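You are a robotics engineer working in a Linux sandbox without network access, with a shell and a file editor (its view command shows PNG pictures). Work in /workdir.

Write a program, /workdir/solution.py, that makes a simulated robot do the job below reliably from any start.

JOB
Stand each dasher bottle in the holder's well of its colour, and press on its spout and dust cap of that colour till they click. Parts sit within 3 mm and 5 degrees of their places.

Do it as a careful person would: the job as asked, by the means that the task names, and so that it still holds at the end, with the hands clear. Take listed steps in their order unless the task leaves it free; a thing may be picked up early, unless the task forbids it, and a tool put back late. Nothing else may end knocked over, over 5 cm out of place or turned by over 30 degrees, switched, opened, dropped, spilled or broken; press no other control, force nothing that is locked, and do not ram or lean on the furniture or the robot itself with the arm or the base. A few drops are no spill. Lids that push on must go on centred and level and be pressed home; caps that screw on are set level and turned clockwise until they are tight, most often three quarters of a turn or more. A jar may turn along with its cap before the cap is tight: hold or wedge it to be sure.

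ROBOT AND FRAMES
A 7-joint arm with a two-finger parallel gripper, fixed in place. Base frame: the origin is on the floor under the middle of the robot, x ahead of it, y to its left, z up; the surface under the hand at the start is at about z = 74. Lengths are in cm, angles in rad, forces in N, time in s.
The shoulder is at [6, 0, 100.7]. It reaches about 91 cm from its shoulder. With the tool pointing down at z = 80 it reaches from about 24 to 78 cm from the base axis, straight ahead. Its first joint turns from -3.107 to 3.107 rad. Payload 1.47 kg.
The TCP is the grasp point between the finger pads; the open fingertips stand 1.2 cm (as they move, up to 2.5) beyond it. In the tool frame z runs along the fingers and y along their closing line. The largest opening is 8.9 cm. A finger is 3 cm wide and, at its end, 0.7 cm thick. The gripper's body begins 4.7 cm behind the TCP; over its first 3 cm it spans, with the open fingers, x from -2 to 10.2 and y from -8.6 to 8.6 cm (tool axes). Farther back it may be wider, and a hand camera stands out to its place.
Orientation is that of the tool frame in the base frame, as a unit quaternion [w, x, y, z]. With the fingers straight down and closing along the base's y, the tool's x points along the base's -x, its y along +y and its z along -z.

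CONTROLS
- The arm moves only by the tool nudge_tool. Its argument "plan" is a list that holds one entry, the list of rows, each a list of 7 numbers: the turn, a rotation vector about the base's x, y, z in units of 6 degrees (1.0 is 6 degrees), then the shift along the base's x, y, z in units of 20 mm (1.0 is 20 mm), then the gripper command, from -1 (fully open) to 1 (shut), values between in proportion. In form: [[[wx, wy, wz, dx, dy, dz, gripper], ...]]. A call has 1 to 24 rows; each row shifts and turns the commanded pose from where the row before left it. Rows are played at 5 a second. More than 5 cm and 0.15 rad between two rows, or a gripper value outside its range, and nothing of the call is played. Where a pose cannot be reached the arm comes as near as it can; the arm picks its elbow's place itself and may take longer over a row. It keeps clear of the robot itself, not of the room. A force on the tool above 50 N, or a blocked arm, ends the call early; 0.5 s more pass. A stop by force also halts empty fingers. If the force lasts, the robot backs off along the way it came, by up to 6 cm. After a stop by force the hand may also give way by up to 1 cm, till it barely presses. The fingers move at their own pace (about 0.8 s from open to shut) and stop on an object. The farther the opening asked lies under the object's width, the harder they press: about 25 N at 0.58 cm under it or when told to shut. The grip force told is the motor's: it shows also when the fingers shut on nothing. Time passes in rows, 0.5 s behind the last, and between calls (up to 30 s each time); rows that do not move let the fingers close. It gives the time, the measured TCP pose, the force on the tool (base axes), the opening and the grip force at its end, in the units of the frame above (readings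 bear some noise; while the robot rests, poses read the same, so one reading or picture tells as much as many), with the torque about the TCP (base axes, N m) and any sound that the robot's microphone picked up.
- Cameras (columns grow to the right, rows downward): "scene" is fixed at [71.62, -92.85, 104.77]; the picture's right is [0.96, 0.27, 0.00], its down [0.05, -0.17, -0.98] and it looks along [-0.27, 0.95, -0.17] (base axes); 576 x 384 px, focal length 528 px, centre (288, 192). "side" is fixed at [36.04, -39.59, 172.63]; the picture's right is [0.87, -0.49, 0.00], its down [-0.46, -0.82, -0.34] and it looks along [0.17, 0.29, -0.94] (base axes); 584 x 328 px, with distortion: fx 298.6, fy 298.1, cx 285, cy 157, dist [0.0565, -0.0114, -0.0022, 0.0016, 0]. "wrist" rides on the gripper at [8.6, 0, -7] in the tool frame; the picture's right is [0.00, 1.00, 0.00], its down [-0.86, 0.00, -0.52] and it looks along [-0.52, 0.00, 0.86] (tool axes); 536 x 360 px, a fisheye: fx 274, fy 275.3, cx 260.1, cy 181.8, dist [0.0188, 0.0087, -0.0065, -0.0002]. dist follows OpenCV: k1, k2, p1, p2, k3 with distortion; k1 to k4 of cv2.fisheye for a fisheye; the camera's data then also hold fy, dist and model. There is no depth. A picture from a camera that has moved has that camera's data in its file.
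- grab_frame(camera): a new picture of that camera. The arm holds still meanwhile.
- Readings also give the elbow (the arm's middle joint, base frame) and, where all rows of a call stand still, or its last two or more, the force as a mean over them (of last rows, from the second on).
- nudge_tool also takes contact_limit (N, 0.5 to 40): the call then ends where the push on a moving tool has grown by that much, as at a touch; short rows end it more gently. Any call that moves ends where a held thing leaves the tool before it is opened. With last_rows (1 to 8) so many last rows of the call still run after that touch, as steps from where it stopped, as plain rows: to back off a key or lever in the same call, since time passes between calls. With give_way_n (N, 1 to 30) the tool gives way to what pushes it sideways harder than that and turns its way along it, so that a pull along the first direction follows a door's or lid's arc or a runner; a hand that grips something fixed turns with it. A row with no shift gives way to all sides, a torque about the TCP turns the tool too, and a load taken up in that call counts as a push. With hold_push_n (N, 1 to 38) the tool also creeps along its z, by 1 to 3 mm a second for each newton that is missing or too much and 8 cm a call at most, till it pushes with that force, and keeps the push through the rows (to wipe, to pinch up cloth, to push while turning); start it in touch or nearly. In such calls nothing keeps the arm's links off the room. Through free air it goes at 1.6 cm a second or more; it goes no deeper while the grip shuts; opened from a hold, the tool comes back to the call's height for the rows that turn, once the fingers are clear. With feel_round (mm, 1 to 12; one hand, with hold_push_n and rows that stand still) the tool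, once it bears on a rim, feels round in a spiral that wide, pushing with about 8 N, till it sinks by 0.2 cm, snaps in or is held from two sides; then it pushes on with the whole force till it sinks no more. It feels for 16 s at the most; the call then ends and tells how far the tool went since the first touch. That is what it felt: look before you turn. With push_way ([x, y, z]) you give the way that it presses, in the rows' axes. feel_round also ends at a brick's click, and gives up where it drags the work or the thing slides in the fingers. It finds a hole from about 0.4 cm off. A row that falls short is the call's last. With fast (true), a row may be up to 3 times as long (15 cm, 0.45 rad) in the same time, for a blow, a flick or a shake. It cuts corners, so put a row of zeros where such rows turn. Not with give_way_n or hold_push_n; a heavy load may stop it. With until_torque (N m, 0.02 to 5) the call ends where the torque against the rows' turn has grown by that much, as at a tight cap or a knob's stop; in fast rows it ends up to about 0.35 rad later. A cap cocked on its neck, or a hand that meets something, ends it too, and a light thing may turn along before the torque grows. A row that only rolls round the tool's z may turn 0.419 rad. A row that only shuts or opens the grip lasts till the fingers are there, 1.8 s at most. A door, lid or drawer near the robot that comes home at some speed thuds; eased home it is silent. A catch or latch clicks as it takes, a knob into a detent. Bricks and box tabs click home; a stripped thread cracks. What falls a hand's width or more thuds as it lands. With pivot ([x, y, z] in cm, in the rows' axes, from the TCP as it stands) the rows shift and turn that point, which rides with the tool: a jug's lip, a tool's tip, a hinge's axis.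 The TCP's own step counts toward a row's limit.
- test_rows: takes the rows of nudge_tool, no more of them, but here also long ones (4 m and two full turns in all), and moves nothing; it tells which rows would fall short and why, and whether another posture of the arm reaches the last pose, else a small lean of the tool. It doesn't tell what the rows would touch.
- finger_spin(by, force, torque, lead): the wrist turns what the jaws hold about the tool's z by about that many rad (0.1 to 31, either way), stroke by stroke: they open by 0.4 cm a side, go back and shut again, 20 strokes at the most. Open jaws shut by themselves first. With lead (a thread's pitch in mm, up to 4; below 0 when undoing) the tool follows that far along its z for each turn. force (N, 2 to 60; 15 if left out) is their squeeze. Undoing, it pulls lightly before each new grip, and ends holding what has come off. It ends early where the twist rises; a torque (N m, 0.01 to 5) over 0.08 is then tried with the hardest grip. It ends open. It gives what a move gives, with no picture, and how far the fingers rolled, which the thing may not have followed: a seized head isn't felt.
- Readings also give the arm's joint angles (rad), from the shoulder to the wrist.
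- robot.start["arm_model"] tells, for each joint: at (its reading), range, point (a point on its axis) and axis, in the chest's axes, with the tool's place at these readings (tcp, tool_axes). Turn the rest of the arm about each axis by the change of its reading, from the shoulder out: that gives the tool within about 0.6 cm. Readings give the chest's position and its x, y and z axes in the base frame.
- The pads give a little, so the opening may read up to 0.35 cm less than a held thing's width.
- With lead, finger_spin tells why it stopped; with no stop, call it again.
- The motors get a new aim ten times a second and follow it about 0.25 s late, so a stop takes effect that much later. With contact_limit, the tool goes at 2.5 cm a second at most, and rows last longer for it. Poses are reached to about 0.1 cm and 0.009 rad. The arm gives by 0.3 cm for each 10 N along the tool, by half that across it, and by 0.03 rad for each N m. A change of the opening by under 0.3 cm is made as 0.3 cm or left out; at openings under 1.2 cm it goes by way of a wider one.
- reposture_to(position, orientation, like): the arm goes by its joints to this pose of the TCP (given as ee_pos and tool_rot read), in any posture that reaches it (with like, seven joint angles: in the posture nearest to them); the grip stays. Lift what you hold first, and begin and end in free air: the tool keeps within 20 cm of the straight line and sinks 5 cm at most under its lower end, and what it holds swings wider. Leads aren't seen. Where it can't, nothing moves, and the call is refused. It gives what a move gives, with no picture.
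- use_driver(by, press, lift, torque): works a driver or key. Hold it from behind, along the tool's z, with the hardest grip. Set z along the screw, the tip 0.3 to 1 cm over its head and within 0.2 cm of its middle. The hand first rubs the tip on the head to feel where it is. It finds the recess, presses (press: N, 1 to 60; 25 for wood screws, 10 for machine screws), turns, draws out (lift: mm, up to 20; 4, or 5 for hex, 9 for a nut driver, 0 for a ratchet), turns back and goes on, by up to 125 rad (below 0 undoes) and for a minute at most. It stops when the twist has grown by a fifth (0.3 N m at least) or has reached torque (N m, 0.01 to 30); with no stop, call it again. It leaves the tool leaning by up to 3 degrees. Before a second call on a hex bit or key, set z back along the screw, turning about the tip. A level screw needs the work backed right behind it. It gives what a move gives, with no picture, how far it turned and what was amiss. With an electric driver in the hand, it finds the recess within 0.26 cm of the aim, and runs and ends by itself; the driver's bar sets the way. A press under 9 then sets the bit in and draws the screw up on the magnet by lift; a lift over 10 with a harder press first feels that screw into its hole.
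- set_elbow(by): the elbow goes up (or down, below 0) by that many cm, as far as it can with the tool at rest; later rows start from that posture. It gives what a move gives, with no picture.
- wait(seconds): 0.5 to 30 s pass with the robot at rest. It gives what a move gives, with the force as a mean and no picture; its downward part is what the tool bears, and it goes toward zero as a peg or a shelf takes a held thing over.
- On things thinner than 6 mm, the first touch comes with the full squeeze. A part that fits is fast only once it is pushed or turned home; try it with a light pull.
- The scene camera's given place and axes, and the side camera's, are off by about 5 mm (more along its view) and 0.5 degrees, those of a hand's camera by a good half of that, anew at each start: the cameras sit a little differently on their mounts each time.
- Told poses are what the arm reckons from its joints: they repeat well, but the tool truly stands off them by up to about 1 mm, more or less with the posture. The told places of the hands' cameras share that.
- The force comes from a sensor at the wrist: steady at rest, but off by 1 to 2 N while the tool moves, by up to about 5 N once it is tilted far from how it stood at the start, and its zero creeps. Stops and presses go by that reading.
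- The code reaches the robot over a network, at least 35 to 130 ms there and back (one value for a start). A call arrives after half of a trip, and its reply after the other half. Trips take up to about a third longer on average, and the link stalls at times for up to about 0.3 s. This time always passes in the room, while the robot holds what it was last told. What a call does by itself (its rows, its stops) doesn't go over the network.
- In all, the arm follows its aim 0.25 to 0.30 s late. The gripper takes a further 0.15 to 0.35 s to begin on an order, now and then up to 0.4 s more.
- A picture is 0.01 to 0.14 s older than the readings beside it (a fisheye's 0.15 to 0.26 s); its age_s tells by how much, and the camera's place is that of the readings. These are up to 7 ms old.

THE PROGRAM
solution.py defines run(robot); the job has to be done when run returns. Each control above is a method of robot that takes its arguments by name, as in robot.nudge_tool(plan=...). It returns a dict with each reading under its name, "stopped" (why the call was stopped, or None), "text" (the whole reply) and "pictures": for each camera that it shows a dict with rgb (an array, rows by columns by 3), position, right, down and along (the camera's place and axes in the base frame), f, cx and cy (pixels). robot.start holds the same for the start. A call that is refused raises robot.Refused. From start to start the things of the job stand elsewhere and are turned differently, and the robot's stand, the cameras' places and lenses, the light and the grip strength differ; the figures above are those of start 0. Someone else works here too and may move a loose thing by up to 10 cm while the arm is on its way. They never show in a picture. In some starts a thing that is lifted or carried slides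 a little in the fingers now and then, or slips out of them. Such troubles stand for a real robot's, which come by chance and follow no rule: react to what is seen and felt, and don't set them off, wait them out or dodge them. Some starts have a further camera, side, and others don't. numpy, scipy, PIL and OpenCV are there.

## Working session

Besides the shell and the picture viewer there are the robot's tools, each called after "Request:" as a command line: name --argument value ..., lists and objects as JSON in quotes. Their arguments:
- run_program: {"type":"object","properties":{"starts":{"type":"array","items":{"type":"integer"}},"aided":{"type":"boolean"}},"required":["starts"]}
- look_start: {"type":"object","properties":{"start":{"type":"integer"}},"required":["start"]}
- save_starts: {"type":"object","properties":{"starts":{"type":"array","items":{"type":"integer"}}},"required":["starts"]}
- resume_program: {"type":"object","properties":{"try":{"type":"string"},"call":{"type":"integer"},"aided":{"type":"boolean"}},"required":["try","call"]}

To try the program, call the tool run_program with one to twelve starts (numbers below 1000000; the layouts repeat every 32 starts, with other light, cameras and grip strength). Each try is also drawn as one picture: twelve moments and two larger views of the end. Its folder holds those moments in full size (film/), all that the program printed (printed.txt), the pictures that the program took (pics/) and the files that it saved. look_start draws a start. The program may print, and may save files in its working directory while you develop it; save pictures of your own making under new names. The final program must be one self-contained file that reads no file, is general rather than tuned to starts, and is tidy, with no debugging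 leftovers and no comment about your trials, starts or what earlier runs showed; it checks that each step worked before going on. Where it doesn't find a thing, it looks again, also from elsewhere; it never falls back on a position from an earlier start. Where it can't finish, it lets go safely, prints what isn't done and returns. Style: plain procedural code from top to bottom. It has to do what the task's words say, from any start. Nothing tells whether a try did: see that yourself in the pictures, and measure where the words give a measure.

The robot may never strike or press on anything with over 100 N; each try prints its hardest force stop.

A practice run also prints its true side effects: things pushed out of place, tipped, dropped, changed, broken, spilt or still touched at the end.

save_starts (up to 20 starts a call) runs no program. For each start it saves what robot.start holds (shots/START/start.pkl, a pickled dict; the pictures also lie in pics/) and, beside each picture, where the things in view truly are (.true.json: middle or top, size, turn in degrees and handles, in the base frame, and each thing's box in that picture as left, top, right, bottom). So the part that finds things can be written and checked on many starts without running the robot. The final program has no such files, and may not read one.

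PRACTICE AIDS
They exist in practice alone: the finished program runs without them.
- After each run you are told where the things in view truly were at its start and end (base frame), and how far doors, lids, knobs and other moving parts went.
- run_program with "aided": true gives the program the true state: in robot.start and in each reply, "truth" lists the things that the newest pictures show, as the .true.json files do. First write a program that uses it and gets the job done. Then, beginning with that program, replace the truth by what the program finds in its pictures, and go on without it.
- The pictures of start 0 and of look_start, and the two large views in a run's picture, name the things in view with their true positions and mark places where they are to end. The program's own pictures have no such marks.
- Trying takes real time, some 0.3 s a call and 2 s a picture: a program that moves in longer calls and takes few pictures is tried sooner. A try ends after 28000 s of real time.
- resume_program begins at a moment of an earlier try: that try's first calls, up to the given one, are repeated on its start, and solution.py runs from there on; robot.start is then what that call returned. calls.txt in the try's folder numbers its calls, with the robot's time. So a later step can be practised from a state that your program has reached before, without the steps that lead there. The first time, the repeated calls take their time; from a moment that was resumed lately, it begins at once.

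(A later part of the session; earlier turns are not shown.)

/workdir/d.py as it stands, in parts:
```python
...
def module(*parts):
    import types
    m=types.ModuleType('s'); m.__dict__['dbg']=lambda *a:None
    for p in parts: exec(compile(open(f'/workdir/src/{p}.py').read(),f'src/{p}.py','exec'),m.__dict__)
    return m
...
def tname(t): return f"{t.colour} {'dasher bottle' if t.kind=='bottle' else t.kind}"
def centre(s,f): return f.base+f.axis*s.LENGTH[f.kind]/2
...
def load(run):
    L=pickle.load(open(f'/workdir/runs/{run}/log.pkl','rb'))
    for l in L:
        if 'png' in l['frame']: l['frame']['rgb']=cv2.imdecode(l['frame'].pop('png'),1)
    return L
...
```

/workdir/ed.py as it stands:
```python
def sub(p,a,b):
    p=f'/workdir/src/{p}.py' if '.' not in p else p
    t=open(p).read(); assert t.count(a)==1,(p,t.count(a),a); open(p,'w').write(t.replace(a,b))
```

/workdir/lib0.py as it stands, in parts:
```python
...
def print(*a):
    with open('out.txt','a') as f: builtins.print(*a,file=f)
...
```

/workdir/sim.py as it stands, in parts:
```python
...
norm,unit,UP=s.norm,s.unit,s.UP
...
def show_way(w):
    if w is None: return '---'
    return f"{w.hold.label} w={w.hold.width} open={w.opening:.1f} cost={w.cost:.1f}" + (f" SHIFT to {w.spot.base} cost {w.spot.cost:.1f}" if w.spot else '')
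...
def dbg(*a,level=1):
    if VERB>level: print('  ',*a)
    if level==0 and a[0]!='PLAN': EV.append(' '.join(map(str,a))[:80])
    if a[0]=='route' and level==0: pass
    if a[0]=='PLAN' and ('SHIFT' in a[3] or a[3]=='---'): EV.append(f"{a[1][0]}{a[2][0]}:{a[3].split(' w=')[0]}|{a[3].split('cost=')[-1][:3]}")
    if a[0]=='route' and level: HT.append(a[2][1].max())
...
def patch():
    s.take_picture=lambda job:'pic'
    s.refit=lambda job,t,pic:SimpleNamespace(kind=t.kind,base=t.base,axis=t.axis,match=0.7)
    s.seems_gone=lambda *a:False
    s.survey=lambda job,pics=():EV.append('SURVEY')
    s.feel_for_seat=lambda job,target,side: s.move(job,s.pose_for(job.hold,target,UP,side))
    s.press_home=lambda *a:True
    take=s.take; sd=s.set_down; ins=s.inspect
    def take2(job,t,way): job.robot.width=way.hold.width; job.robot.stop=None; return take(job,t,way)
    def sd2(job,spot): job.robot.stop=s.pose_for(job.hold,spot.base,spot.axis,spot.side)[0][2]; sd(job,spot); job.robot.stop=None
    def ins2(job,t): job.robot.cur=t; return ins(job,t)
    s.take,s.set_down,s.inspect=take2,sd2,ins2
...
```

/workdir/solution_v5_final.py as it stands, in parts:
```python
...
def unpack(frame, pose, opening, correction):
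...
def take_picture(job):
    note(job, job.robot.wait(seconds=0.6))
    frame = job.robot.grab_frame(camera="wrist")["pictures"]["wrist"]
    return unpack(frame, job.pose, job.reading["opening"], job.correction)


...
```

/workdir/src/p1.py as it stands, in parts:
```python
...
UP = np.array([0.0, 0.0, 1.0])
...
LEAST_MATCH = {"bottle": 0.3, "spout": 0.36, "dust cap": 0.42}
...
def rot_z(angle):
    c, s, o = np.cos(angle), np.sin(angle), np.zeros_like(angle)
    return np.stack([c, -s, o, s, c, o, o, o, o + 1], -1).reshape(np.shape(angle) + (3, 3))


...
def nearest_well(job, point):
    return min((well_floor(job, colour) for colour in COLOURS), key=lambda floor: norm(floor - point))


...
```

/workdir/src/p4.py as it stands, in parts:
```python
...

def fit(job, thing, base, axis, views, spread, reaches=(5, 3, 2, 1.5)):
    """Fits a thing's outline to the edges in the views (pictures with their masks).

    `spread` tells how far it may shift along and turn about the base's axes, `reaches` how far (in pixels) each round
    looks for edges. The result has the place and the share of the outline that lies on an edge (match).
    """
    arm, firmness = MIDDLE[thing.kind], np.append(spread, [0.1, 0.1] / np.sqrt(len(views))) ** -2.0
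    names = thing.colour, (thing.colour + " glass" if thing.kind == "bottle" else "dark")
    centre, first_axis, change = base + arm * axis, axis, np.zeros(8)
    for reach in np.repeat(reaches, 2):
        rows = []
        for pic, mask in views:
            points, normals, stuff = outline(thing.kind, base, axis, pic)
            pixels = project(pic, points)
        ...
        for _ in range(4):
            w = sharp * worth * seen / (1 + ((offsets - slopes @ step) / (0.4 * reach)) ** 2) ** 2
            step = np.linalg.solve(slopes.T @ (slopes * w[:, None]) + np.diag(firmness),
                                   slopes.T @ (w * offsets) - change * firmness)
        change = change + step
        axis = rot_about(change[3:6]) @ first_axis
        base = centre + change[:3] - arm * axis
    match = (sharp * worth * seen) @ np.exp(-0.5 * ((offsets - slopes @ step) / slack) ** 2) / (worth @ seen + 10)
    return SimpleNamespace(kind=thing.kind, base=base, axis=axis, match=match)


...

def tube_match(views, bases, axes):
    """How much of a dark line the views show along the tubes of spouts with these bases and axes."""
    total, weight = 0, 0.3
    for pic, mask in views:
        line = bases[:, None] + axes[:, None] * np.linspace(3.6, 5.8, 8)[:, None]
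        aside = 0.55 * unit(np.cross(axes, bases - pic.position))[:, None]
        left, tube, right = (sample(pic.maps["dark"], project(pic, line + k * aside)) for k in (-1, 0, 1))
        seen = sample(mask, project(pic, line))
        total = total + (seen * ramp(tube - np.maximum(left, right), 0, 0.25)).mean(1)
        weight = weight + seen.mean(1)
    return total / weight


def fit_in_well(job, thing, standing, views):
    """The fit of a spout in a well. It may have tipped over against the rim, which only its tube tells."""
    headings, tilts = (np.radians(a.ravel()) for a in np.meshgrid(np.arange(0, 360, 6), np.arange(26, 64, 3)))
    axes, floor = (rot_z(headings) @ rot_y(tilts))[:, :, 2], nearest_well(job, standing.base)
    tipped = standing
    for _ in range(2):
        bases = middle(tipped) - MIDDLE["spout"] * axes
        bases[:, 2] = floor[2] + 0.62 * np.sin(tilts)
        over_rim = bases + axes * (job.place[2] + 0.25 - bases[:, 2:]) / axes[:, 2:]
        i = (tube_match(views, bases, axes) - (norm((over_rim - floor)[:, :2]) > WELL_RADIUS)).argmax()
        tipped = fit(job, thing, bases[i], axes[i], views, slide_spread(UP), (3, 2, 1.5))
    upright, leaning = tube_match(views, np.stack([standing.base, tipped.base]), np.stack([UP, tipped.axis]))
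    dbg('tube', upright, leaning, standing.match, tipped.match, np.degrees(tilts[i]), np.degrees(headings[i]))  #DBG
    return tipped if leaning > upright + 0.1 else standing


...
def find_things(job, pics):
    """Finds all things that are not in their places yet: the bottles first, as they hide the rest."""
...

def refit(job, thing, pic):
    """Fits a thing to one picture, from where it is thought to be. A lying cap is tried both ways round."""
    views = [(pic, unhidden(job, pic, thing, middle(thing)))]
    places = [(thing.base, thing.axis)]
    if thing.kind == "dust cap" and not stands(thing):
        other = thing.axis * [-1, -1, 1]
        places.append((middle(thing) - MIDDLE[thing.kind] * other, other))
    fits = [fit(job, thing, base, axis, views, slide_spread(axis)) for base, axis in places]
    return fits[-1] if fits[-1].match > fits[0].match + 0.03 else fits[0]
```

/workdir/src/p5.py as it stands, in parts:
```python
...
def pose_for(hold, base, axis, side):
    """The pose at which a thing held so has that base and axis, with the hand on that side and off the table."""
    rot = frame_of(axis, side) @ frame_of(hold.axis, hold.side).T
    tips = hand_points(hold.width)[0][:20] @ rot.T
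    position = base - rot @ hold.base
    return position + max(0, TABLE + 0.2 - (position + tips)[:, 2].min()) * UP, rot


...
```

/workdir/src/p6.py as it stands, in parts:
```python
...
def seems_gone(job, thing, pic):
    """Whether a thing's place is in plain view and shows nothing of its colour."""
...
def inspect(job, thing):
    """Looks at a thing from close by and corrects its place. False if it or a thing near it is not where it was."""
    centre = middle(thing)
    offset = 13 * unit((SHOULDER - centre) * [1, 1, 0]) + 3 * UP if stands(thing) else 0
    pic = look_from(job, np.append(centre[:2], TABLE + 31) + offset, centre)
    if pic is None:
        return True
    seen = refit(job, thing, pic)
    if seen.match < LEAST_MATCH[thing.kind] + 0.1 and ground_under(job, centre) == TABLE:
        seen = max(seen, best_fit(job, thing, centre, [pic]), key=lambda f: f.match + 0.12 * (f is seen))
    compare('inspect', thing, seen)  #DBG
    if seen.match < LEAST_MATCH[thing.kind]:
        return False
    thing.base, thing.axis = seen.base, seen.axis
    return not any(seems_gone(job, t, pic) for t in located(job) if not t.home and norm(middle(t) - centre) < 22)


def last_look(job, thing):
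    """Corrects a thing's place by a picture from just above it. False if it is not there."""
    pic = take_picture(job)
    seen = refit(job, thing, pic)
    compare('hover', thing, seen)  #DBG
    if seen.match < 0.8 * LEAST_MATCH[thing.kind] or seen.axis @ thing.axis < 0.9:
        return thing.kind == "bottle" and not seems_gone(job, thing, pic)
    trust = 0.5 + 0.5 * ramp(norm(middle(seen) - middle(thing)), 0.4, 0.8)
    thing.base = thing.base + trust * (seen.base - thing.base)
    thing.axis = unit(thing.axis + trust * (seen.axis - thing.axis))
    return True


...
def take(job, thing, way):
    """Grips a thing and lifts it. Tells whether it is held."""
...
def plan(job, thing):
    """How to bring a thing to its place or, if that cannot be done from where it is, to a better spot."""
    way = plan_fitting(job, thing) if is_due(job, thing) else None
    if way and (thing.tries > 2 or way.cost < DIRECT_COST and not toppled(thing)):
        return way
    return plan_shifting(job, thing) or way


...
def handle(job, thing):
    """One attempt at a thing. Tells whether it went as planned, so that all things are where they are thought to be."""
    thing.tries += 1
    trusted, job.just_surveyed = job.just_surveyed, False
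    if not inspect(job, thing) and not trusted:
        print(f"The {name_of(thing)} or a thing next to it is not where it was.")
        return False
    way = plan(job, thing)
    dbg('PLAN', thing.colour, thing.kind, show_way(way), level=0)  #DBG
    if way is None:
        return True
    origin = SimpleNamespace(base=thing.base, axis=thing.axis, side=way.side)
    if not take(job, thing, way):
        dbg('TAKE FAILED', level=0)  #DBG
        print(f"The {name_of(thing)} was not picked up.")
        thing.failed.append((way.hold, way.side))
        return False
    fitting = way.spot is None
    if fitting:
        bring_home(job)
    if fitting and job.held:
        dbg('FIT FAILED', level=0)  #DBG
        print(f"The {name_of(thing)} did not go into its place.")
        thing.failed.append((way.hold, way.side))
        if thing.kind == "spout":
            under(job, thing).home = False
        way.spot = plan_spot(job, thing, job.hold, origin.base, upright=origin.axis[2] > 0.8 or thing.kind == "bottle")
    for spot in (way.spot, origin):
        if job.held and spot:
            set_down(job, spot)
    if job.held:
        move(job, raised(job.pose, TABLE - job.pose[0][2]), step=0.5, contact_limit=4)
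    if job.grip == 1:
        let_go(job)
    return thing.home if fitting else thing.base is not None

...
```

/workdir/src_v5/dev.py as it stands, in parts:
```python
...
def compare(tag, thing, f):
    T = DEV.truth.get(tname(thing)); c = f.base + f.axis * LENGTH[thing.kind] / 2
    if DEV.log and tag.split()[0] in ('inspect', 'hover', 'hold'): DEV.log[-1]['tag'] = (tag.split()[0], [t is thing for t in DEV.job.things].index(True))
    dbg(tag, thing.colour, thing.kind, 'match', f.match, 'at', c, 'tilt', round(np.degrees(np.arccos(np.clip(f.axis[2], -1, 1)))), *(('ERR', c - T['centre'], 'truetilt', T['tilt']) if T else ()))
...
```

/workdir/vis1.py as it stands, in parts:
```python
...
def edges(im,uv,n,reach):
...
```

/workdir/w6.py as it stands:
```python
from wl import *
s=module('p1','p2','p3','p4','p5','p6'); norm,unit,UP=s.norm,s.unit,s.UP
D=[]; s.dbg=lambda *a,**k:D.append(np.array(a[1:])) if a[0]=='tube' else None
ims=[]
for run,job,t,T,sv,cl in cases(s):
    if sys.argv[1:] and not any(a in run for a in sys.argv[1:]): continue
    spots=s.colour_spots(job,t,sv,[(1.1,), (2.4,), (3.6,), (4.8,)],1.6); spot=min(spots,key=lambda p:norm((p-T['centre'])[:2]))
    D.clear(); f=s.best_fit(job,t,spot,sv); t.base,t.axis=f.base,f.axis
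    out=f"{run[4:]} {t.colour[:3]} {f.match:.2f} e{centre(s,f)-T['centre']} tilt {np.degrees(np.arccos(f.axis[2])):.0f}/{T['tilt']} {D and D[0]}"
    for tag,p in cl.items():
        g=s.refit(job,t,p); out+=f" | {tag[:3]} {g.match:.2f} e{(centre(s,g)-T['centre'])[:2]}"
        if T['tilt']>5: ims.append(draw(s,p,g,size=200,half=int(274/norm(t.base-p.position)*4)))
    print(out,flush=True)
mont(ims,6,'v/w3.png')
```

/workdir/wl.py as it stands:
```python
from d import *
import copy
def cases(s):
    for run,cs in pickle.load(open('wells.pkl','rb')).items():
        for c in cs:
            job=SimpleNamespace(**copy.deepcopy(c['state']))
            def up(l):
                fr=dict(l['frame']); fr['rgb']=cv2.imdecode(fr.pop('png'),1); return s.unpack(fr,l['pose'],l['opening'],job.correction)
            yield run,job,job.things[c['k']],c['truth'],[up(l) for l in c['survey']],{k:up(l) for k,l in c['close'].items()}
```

```bash
cd /workdir; cat > /tmp/e6.py <<'EOF'
import sys; sys.path.insert(0,'/workdir')
from ed import sub
t=open('/workdir/src/p4.py').read()
a=t.index('def tube_match('); b=t.index('def fit_in_well('); fn=t[a:b]; t=t[:a]+t[b:]
c=t.index('def fit(job'); open('/workdir/src/p4.py','w').write(t[:c]+fn+t[c:])
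sub('p4', '''    return SimpleNamespace(kind=thing.kind, base=base, axis=axis, match=match)
''', '''    if thing.kind == "spout":
        match += 0.2 * tube_match(views, base[None], axis[None])[0]
    return SimpleNamespace(kind=thing.kind, base=base, axis=axis, match=match)
''')
sub('p4', '''    looks for edges. The result has the place and the share of the outline that lies on an edge (match).
''', '''    looks for edges. The result has the place and its match, in the main the share of the outline that lies on an edge.
''')
sub('p6', '''    """Corrects a thing's place by a picture from just above it. False if it is not there."""
    pic = take_picture(job)
    seen = refit(job, thing, pic)
    compare('hover', thing, seen)  #DBG
    if seen.match < 0.8 * LEAST_MATCH[thing.kind] or seen.axis @ thing.axis < 0.9:
        return thing.kind == "bottle" and not seems_gone(job, thing, pic)
''', '''    """Corrects a thing's place by a picture from just above it. False if it is not there or is turned another way.

    A part that shows poorly is looked for anew, but only once: it may be hidden or in shade.
    """
    pic = take_picture(job)
    seen = refit(job, thing, pic)
    compare('hover', thing, seen)  #DBG
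    if seen.match < 0.8 * LEAST_MATCH[thing.kind]:
        return bool(thing.kind == "bottle" or thing.failed) and not seems_gone(job, thing, pic)
    if seen.axis @ thing.axis < 0.9:
        thing.base, thing.axis = seen.base, seen.axis
        return False
''')
sub('p6', '''    way = plan(job, thing)
    dbg('PLAN', thing.colour, thing.kind, show_way(way), level=0)  #DBG
    if way is None:
        return True
    origin = SimpleNamespace(base=thing.base, axis=thing.axis, side=way.side)
    if not take(job, thing, way):
''', '''    for _ in range(2):
        way = plan(job, thing)
        dbg('PLAN', thing.colour, thing.kind, show_way(way), level=0)  #DBG
        if way is None:
            return True
        origin = SimpleNamespace(base=thing.base, axis=thing.axis, side=way.side)
        if take(job, thing, way) or thing.axis @ origin.axis > 0:
            break
    if not job.held:
''')
sub('p4', '''def refit(job, thing, pic):
    """Fits a thing to one picture, from where it is thought to be. A lying cap is tried both ways round."""''',
'''def refit(job, thing, pic, margin):
    """Fits a thing to one picture, from where it is thought to be. A lying cap is turned round if that fits better."""''')
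sub('p4', 'fits[0].match + 0.03', 'fits[0].match + margin')
sub('p6', '''    seen = refit(job, thing, pic)
    if seen.match < LEAST_MATCH[thing.kind] + 0.1''', '''    seen = refit(job, thing, pic, margin=0.06)
    if seen.match < LEAST_MATCH[thing.kind] + 0.1''')
sub('p6', '''    seen = refit(job, thing, pic)
    compare('hover\'''', '''    seen = refit(job, thing, pic, margin=0.03)
    compare('hover\'''')
sub('sim.py', 's.refit=lambda job,t,pic:', 's.refit=lambda job,t,pic,margin:')
EOF
python3 /tmp/e6.py; sed -i 's/s.refit(job,t,p)/s.refit(job,t,p,0.03)/' w6.py; cat > w8.py <<'EOF'
"""whole surveys + close looks from all logs"""
from d import *
import copy
s=module('p1','p2','p3','p4','p5','p6'); norm=s.norm; s.dbg=lambda *a,**k:None
runs=[f.split('/')[1] for f in sorted(glob.glob('runs/01[789]*/log.pkl')+glob.glob('runs/0[2-9]*/log.pkl'))][int(sys.argv[1])::2]
R=[]
for run in runs:
    L=pickle.load(open(f'runs/{run}/log.pkl','rb'))
    first=next(i for i,l in enumerate(L) if l.get('tag')); T={t['name']:t for t in L[first]['truth']}
    job=SimpleNamespace(**copy.deepcopy(L[first]['state']))
    def up(l):
        fr=dict(l['frame']); fr['rgb']=cv2.imdecode(fr.pop('png'),1); return s.unpack(fr,l['pose'],l['opening'],job.correction)
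    s.find_things(job,[up(l) for l in L[first-7:first-2]])
    for t in job.things:
        if tname(t) in T: R.append(('survey',run,t.colour,t.kind,*((t.match,norm(centre(s,t)-T[tname(t)]['centre'])) if t.base is not None else (0,99))))
    for l in L:
        if l.get('tag') and l['state']['things'][l['tag'][1]].kind=='spout':
            j=SimpleNamespace(**l['state']); t=j.things[l['tag'][1]]; TT={t['name']:t for t in l['truth']}
            f=s.refit(j,t,up(l),0.03); R.append((l['tag'][0]+('' if norm(centre(s,t)-TT[tname(t)]['centre'])<1 else '-moved'),run,t.colour,t.kind,f.match,norm(centre(s,f)-TT[tname(t)]['centre'])))
    pickle.dump(R,open(f'/tmp/w8_{sys.argv[1]}.pkl','wb'))
EOF
cat > w8r.py <<'EOF'
import pickle,numpy as np
R=sum((pickle.load(open(f'/tmp/w8_{i}.pkl','rb')) for i in (0,1)),[])
print(len({r[1] for r in R}))
for key in sorted({(r[0],r[3]) for r in R}):
    v=[r for r in R if (r[0],r[3])==key]; a=np.array([r[4:] for r in v]); f=lambda r:(r[1][4:],r[2][:3],round(float(r[4]),2),round(float(r[5]),1))
    print(key,len(v),'match',np.percentile(a[:,0],[0,1,5,50,100]).round(2),'err',np.percentile(a[:,1],[50,95,100]).round(2))
    print('    ',[f(r) for r in sorted(v,key=lambda r:r[4]*(-1 if 'moved' in key[0] else 1))[:5]],'ERR',[f(r) for r in sorted(v,key=lambda r:-r[5])[:2]])
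EOF
export OMP_NUM_THREADS=1; (python3 w8.py 0 & python3 w8.py 1; wait; python3 w8r.py)
```

```text
47
('hover', 'spout') 345 match [0.34 0.38 0.43 0.58 0.85] err [0.14 0.32 0.59]
     [('start33', 'pur', 0.34, 0.1), ('start64', 'blu', 0.37, 0.3), ('start29', 'blu', 0.37, 0.2), ('start43', 'red', 0.37, 0.2), ('start44', 'pur', 0.38, 0.1)] ERR [('start43', 'pur', 0.56, 0.6), ('start43', 'yel', 0.49, 0.6)]
('hover-moved', 'spout') 25 match [0.   0.   0.   0.07 0.49] err [2.62 8.57 8.96]
     [('start25', 'red', 0.49, 1.1), ('start25', 'red', 0.49, 1.1), ('start25', 'red', 0.37, 1.0), ('start25', 'red', 0.36, 1.5), ('start25', 'red', 0.36, 1.5)] ERR [('start8', 'blu', 0.0, 9.0), ('start24', 'yel', 0.0, 8.6)]
('inspect', 'spout') 364 match [0.17 0.44 0.56 0.74 0.85] err [0.12 0.29 0.45]
     [('start65', 'red', 0.17, 0.4), ('start47', 'blu', 0.23, 0.3), ('start47', 'blu', 0.35, 0.2), ('start24', 'red', 0.41, 0.2), ('start38', 'pur', 0.46, 0.1)] ERR [('start40', 'pur', 0.68, 0.4), ('start65', 'red', 0.17, 0.4)]
('inspect-moved', 'spout') 9 match [0.5  0.5  0.5  0.52 0.7 ] err [1.15 1.17 1.17]
     [('start79', 'red', 0.7, 0.5), ('start25', 'red', 0.54, 1.1), ('start25', 'red', 0.53, 1.1), ('start25', 'red', 0.53, 1.2), ('start25', 'red', 0.52, 1.2)] ERR [('start25', 'red', 0.5, 1.2), ('start25', 'red', 0.5, 1.2)]
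('survey', 'bottle') 235 match [0.49 0.5  0.53 0.67 0.82] err [0.15 0.32 0.45]
     [('start51', 'yel', 0.49, 0.3), ('start73', 'yel', 0.5, 0.1), ('start73', 'blu', 0.5, 0.2), ('start83', 'yel', 0.5, 0.1), ('start67', 'yel', 0.5, 0.1)] ERR [('start43', 'red', 0.68, 0.4), ('start8', 'pur', 0.64, 0.4)]
('survey', 'dust cap') 235 match [0.49 0.59 0.67 0.77 0.88] err [0.11 0.25 0.37]
     [('start36', 'pur', 0.49, 0.1), ('start68', 'pur', 0.51, 0.1), ('start64', 'blu', 0.58, 0.1), ('start64', 'gre', 0.62, 0.3), ('start51', 'blu', 0.63, 0.3)] ERR [('start43', 'red', 0.77, 0.4), ('start45', 'pur', 0.7, 0.4)]
('survey', 'spout') 235 match [0.45 0.49 0.55 0.75 0.93] err [0.16 0.33 0.5 ]
     [('start24', 'pur', 0.45, 0.2), ('start47', 'blu', 0.48, 0.3), ('start42', 'blu', 0.49, 0.1), ('start24', 'gre', 0.49, 0.3), ('start64', 'blu', 0.51, 0.1)] ERR [('start43', 'yel', 0.87, 0.5), ('start51', 'gre', 0.57, 0.4)]
```

```bash
cd /workdir; cat > w9.py <<'EOF'
"""can a tipped spout be taken, for all tilts and headings?"""
from wl import *
s=module('p1','p2','p3','p4','p5','p6'); norm,unit,UP=s.norm,s.unit,s.UP; s.dbg=lambda *a,**k:None
def tipped(floor, heading, tilt):
    sn, c = np.sin(tilt), np.cos(tilt)
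    reach = max(3.0 * sn + 1.3 * c, ((2.6 - 0.62 * sn) * sn + 0.27) / c)
    return floor + s.rot_z(heading) @ [2.35 - reach, 0, 0.62 * sn], s.rot_z(heading) @ [sn, 0, c]
for run,job,t,T,sv,cl in cases(s):
    if run not in sys.argv[1:]: continue
    floor=s.nearest_well(job,t.base)
    for tilt in (26,35,41,47,53,56,59,62):
        out=[]
        for h in range(0,360,60):
            t.base,t.axis=tipped(floor,np.radians(h),np.radians(tilt))
            w=s.plan(job,t)
            out.append('NONE' if w is None else f"{w.hold.label.replace('site ','').replace('turn ','t').replace('lean ','l').replace('across ','a')} w{w.hold.width} z{s.pose_for(w.hold,t.base,t.axis,w.side)[0][2]:.1f} c{w.cost:.1f}")
        print(run[4:],tilt,' | '.join(out),flush=True)
EOF
export OMP_NUM_THREADS=1; timeout 570 python3 w9.py 026_start25 > /tmp/a.txt & timeout 570 python3 w9.py 026_start24 > /tmp/b.txt; wait; cut -c1-250 /tmp/a.txt /tmp/b.txt
```

```text
start25 26 slant 30 w0.65 z81.2 c1.3 | slant 30 w0.65 z81.2 c1.3 | slant 30 w0.65 z81.2 c1.4 | slant -30 w0.65 z81.2 c1.3 | slant 30 w0.65 z81.2 c1.4 | slant 30 w0.65 z81.2 c1.3
start25 35 slant 30 w0.65 z81.0 c1.6 | slant 30 w0.65 z81.0 c1.6 | slant -30 w0.65 z81.0 c1.6 | slant -30 w0.65 z81.0 c1.6 | slant -30 w0.65 z81.0 c1.6 | slant 30 w0.65 z81.0 c1.6
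start25 41 4.9 t0 l-15 a-1.05 w0.55 z81.4 c2.7 | 4.9 t0 l-30 a0 w0.55 z81.1 c2.8 | 4.9 t180 l15 a1.05 w0.55 z81.4 c2.7 | 4.9 t180 l15 a1.05 w0.55 z81.4 c2.6 | 4.9 t180 l15 a1.05 w0.55 z81.4 c2.6 | 4.9 t180 l15 a1.05 w0.55 z81.4 c2.8
start25 47 4.9 t0 l-30 a0 w0.55 z80.8 c3.3 | 4.9 t0 l-30 a0 w0.55 z80.8 c3.3 | 4.9 t180 l30 a0 w0.55 z80.8 c3.3 | 4.9 t180 l30 a0 w0.55 z80.8 c3.3 | 4.9 t180 l30 a0 w0.55 z80.8 c3.3 | 4.9 t0 l-30 a0 w0.55 z80.8 c3.4
start25 53 4.9 t0 l-30 a0 w0.55 z80.5 c4.2 | 4.9 t0 l-30 a0 w0.55 z80.5 c4.3 | 4.9 t180 l30 a0 w0.55 z80.5 c4.3 | 4.9 t180 l30 a0 w0.55 z80.5 c4.2 | 4.9 t180 l30 a0 w0.55 z80.5 c4.3 | 4.9 t0 l-30 a0 w0.55 z80.5 c4.3
start25 56 4.9 t0 l-30 a0 w0.55 z80.3 c4.9 | 4.9 t0 l-30 a0 w0.55 z80.3 c4.9 | 4.9 t180 l30 a0 w0.55 z80.3 c4.9 | 4.9 t180 l30 a0 w0.55 z80.3 c4.9 | 4.9 t180 l30 a0 w0.55 z80.3 c4.9 | 4.9 t0 l-30 a0 w0.55 z80.3 c4.9
start25 59 4.9 t0 l-30 a0 w0.55 z80.1 c7.0 | 4.9 t0 l-30 a0 w0.55 z80.1 c7.0 | 4.9 t180 l30 a0 w0.55 z80.1 c7.0 | 4.9 t180 l30 a0 w0.55 z80.1 c7.0 | 4.9 t180 l30 a0 w0.55 z80.1 c7.0 | 4.9 t0 l-30 a0 w0.55 z80.1 c7.0
start25 62 4.9 t0 l-30 a0 w0.55 z79.9 c9.0 | 4.9 t0 l-30 a0 w0.55 z79.9 c9.0 | 4.9 t180 l30 a0 w0.55 z79.9 c9.1 | 4.9 t180 l30 a0 w0.55 z79.9 c9.0 | 4.9 t180 l30 a0 w0.55 z79.9 c9.1 | 4.9 t0 l-30 a0 w0.55 z79.9 c9.1
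start24 26 slant 30 w0.65 z81.2 c1.3 | slant 30 w0.65 z81.2 c1.3 | slant 30 w0.65 z81.2 c1.3 | slant 30 w0.65 z81.2 c1.4 | slant -30 w0.65 z81.2 c1.3 | slant 30 w0.65 z81.2 c1.4
start24 35 slant 30 w0.65 z81.0 c1.8 | NONE | slant 30 w0.65 z81.0 c1.6 | slant -30 w0.65 z81.0 c1.6 | slant -30 w0.65 z81.0 c1.6 | slant -30 w0.65 z81.0 c1.6
start24 41 4.9 t0 l-30 a0 w0.55 z81.1 c2.8 | 4.9 t0 l-30 a0 w0.55 z81.1 c2.7 | 4.9 t180 l15 a1.05 w0.55 z81.4 c2.7 | NONE | NONE | 4.9 t180 l30 a0 w0.55 z81.1 c2.9
start24 47 4.9 t0 l-30 a0 w0.55 z80.8 c3.3 | 4.9 t0 l-30 a0 w0.55 z80.8 c3.3 | 4.9 t0 l-30 a0 w0.55 z80.8 c3.3 | 4.9 t180 l30 a0 w0.55 z80.8 c3.3 | 4.9 t180 l30 a0 w0.55 z80.8 c4.0 | 4.9 t180 l30 a0 w0.55 z80.8 c3.3
start24 53 4.9 t0 l-30 a0 w0.55 z80.5 c4.3 | 4.9 t0 l-30 a0 w0.55 z80.5 c4.2 | 4.9 t0 l-30 a0 w0.55 z80.5 c4.3 | 4.9 t180 l30 a0 w0.55 z80.5 c4.3 | 4.9 t180 l30 a0 w0.55 z80.5 c4.2 | 4.9 t180 l30 a0 w0.55 z80.5 c4.3
start24 56 4.9 t0 l-30 a0 w0.55 z80.3 c4.9 | 4.9 t0 l-30 a0 w0.55 z80.3 c4.9 | 4.9 t0 l-30 a0 w0.55 z80.3 c4.9 | 4.9 t180 l30 a0 w0.55 z80.3 c4.9 | 4.9 t180 l30 a0 w0.55 z80.3 c4.9 | 4.9 t180 l30 a0 w0.55 z80.3 c4.9
start24 59 4.9 t0 l-30 a0 w0.55 z80.1 c7.0 | 4.9 t0 l-30 a0 w0.55 z80.1 c7.0 | 4.9 t0 l-30 a0 w0.55 z80.1 c7.0 | 4.9 t180 l30 a0 w0.55 z80.1 c7.0 | 4.9 t180 l30 a0 w0.55 z80.1 c7.0 | 4.9 t180 l30 a0 w0.55 z80.1 c7.0
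start24 62 4.9 t0 l-30 a0 w0.55 z79.9 c8.9 | 4.9 t0 l-30 a0 w0.55 z79.9 c9.5 | 4.9 t0 l-30 a0 w0.55 z79.9 c9.1 | 4.9 t180 l30 a0 w0.55 z79.9 c9.1 | 4.9 t180 l30 a0 w0.55 z79.9 c9.0 | 4.9 t180 l30 a0 w0.55 z79.9 c9.1
```

```bash
cd /workdir; ls; wc -l src/p*.py; cat build.py; cat w9.py
```

```text
a1.py
a10.py
a11.py
a2.py
a3.py
a4.py
a5.py
a6.py
a7.py
a8.py
a9.py
all2.sh
b1.py
b2.py
b3.py
b4.py
ba0.py
bench.py
build.py
c1.py
c10.py
c11.py
c12.py
c13.py
c14.py
c2.py
c3.py
c4.py
c5.py
c6.py
c7.py
c8.py
c9.py
cam0.py
d.py
e1.py
e2.py
e3.py
e4.py
ed.py
k0.py
lg.sh
lib0.py
mkbench.py
mkx2.py
mont.py
odd.sh
pics
press.py
pv.py
runs
seg.sh
shots
show.sh
sim.py
solution.py
solution_v5_final.py
src
src_v1
src_v2
src_v3
src_v4
src_v5
start0
syn.py
taps.py
tr.py
up.py
v
vis1.py
w1.py
w2.py
w3.py
w4.py
w5.py
w6.py
w7.py
w8.py
w8r.py
w9.py
wells.pkl
wl.py
  286 src/p1.py
  123 src/p2.py
  249 src/p3.py
  272 src/p4.py
  173 src/p5.py
  323 src/p6.py
 1426 total
import sys,re
parts=sys.argv[1:]
final='final' in parts
txt=''.join(open(f'/workdir/src/{p}.py').read() for p in parts if p!='final')
if final: txt=''.join(l for l in txt.splitlines(True) if '#DBG' not in l)
open('/workdir/solution.py','w').write(txt)
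print(len(txt.splitlines()),'lines')
"""can a tipped spout be taken, for all tilts and headings?"""
from wl import *
s=module('p1','p2','p3','p4','p5','p6'); norm,unit,UP=s.norm,s.unit,s.UP; s.dbg=lambda *a,**k:None
def tipped(floor, heading, tilt):
    sn, c = np.sin(tilt), np.cos(tilt)
    reach = max(3.0 * sn + 1.3 * c, ((2.6 - 0.62 * sn) * sn + 0.27) / c)
    return floor + s.rot_z(heading) @ [2.35 - reach, 0, 0.62 * sn], s.rot_z(heading) @ [sn, 0, c]
for run,job,t,T,sv,cl in cases(s):
    if run not in sys.argv[1:]: continue
    floor=s.nearest_well(job,t.base)
    for tilt in (26,35,41,47,53,56,59,62):
        out=[]
        for h in range(0,360,60):
            t.base,t.axis=tipped(floor,np.radians(h),np.radians(tilt))
            w=s.plan(job,t)
            out.append('NONE' if w is None else f"{w.hold.label.replace('site ','').replace('turn ','t').replace('lean ','l').replace('across ','a')} w{w.hold.width} z{s.pose_for(w.hold,t.base,t.axis,w.side)[0][2]:.1f} c{w.cost:.1f}")
        print(run[4:],tilt,' | '.join(out),flush=True)
```

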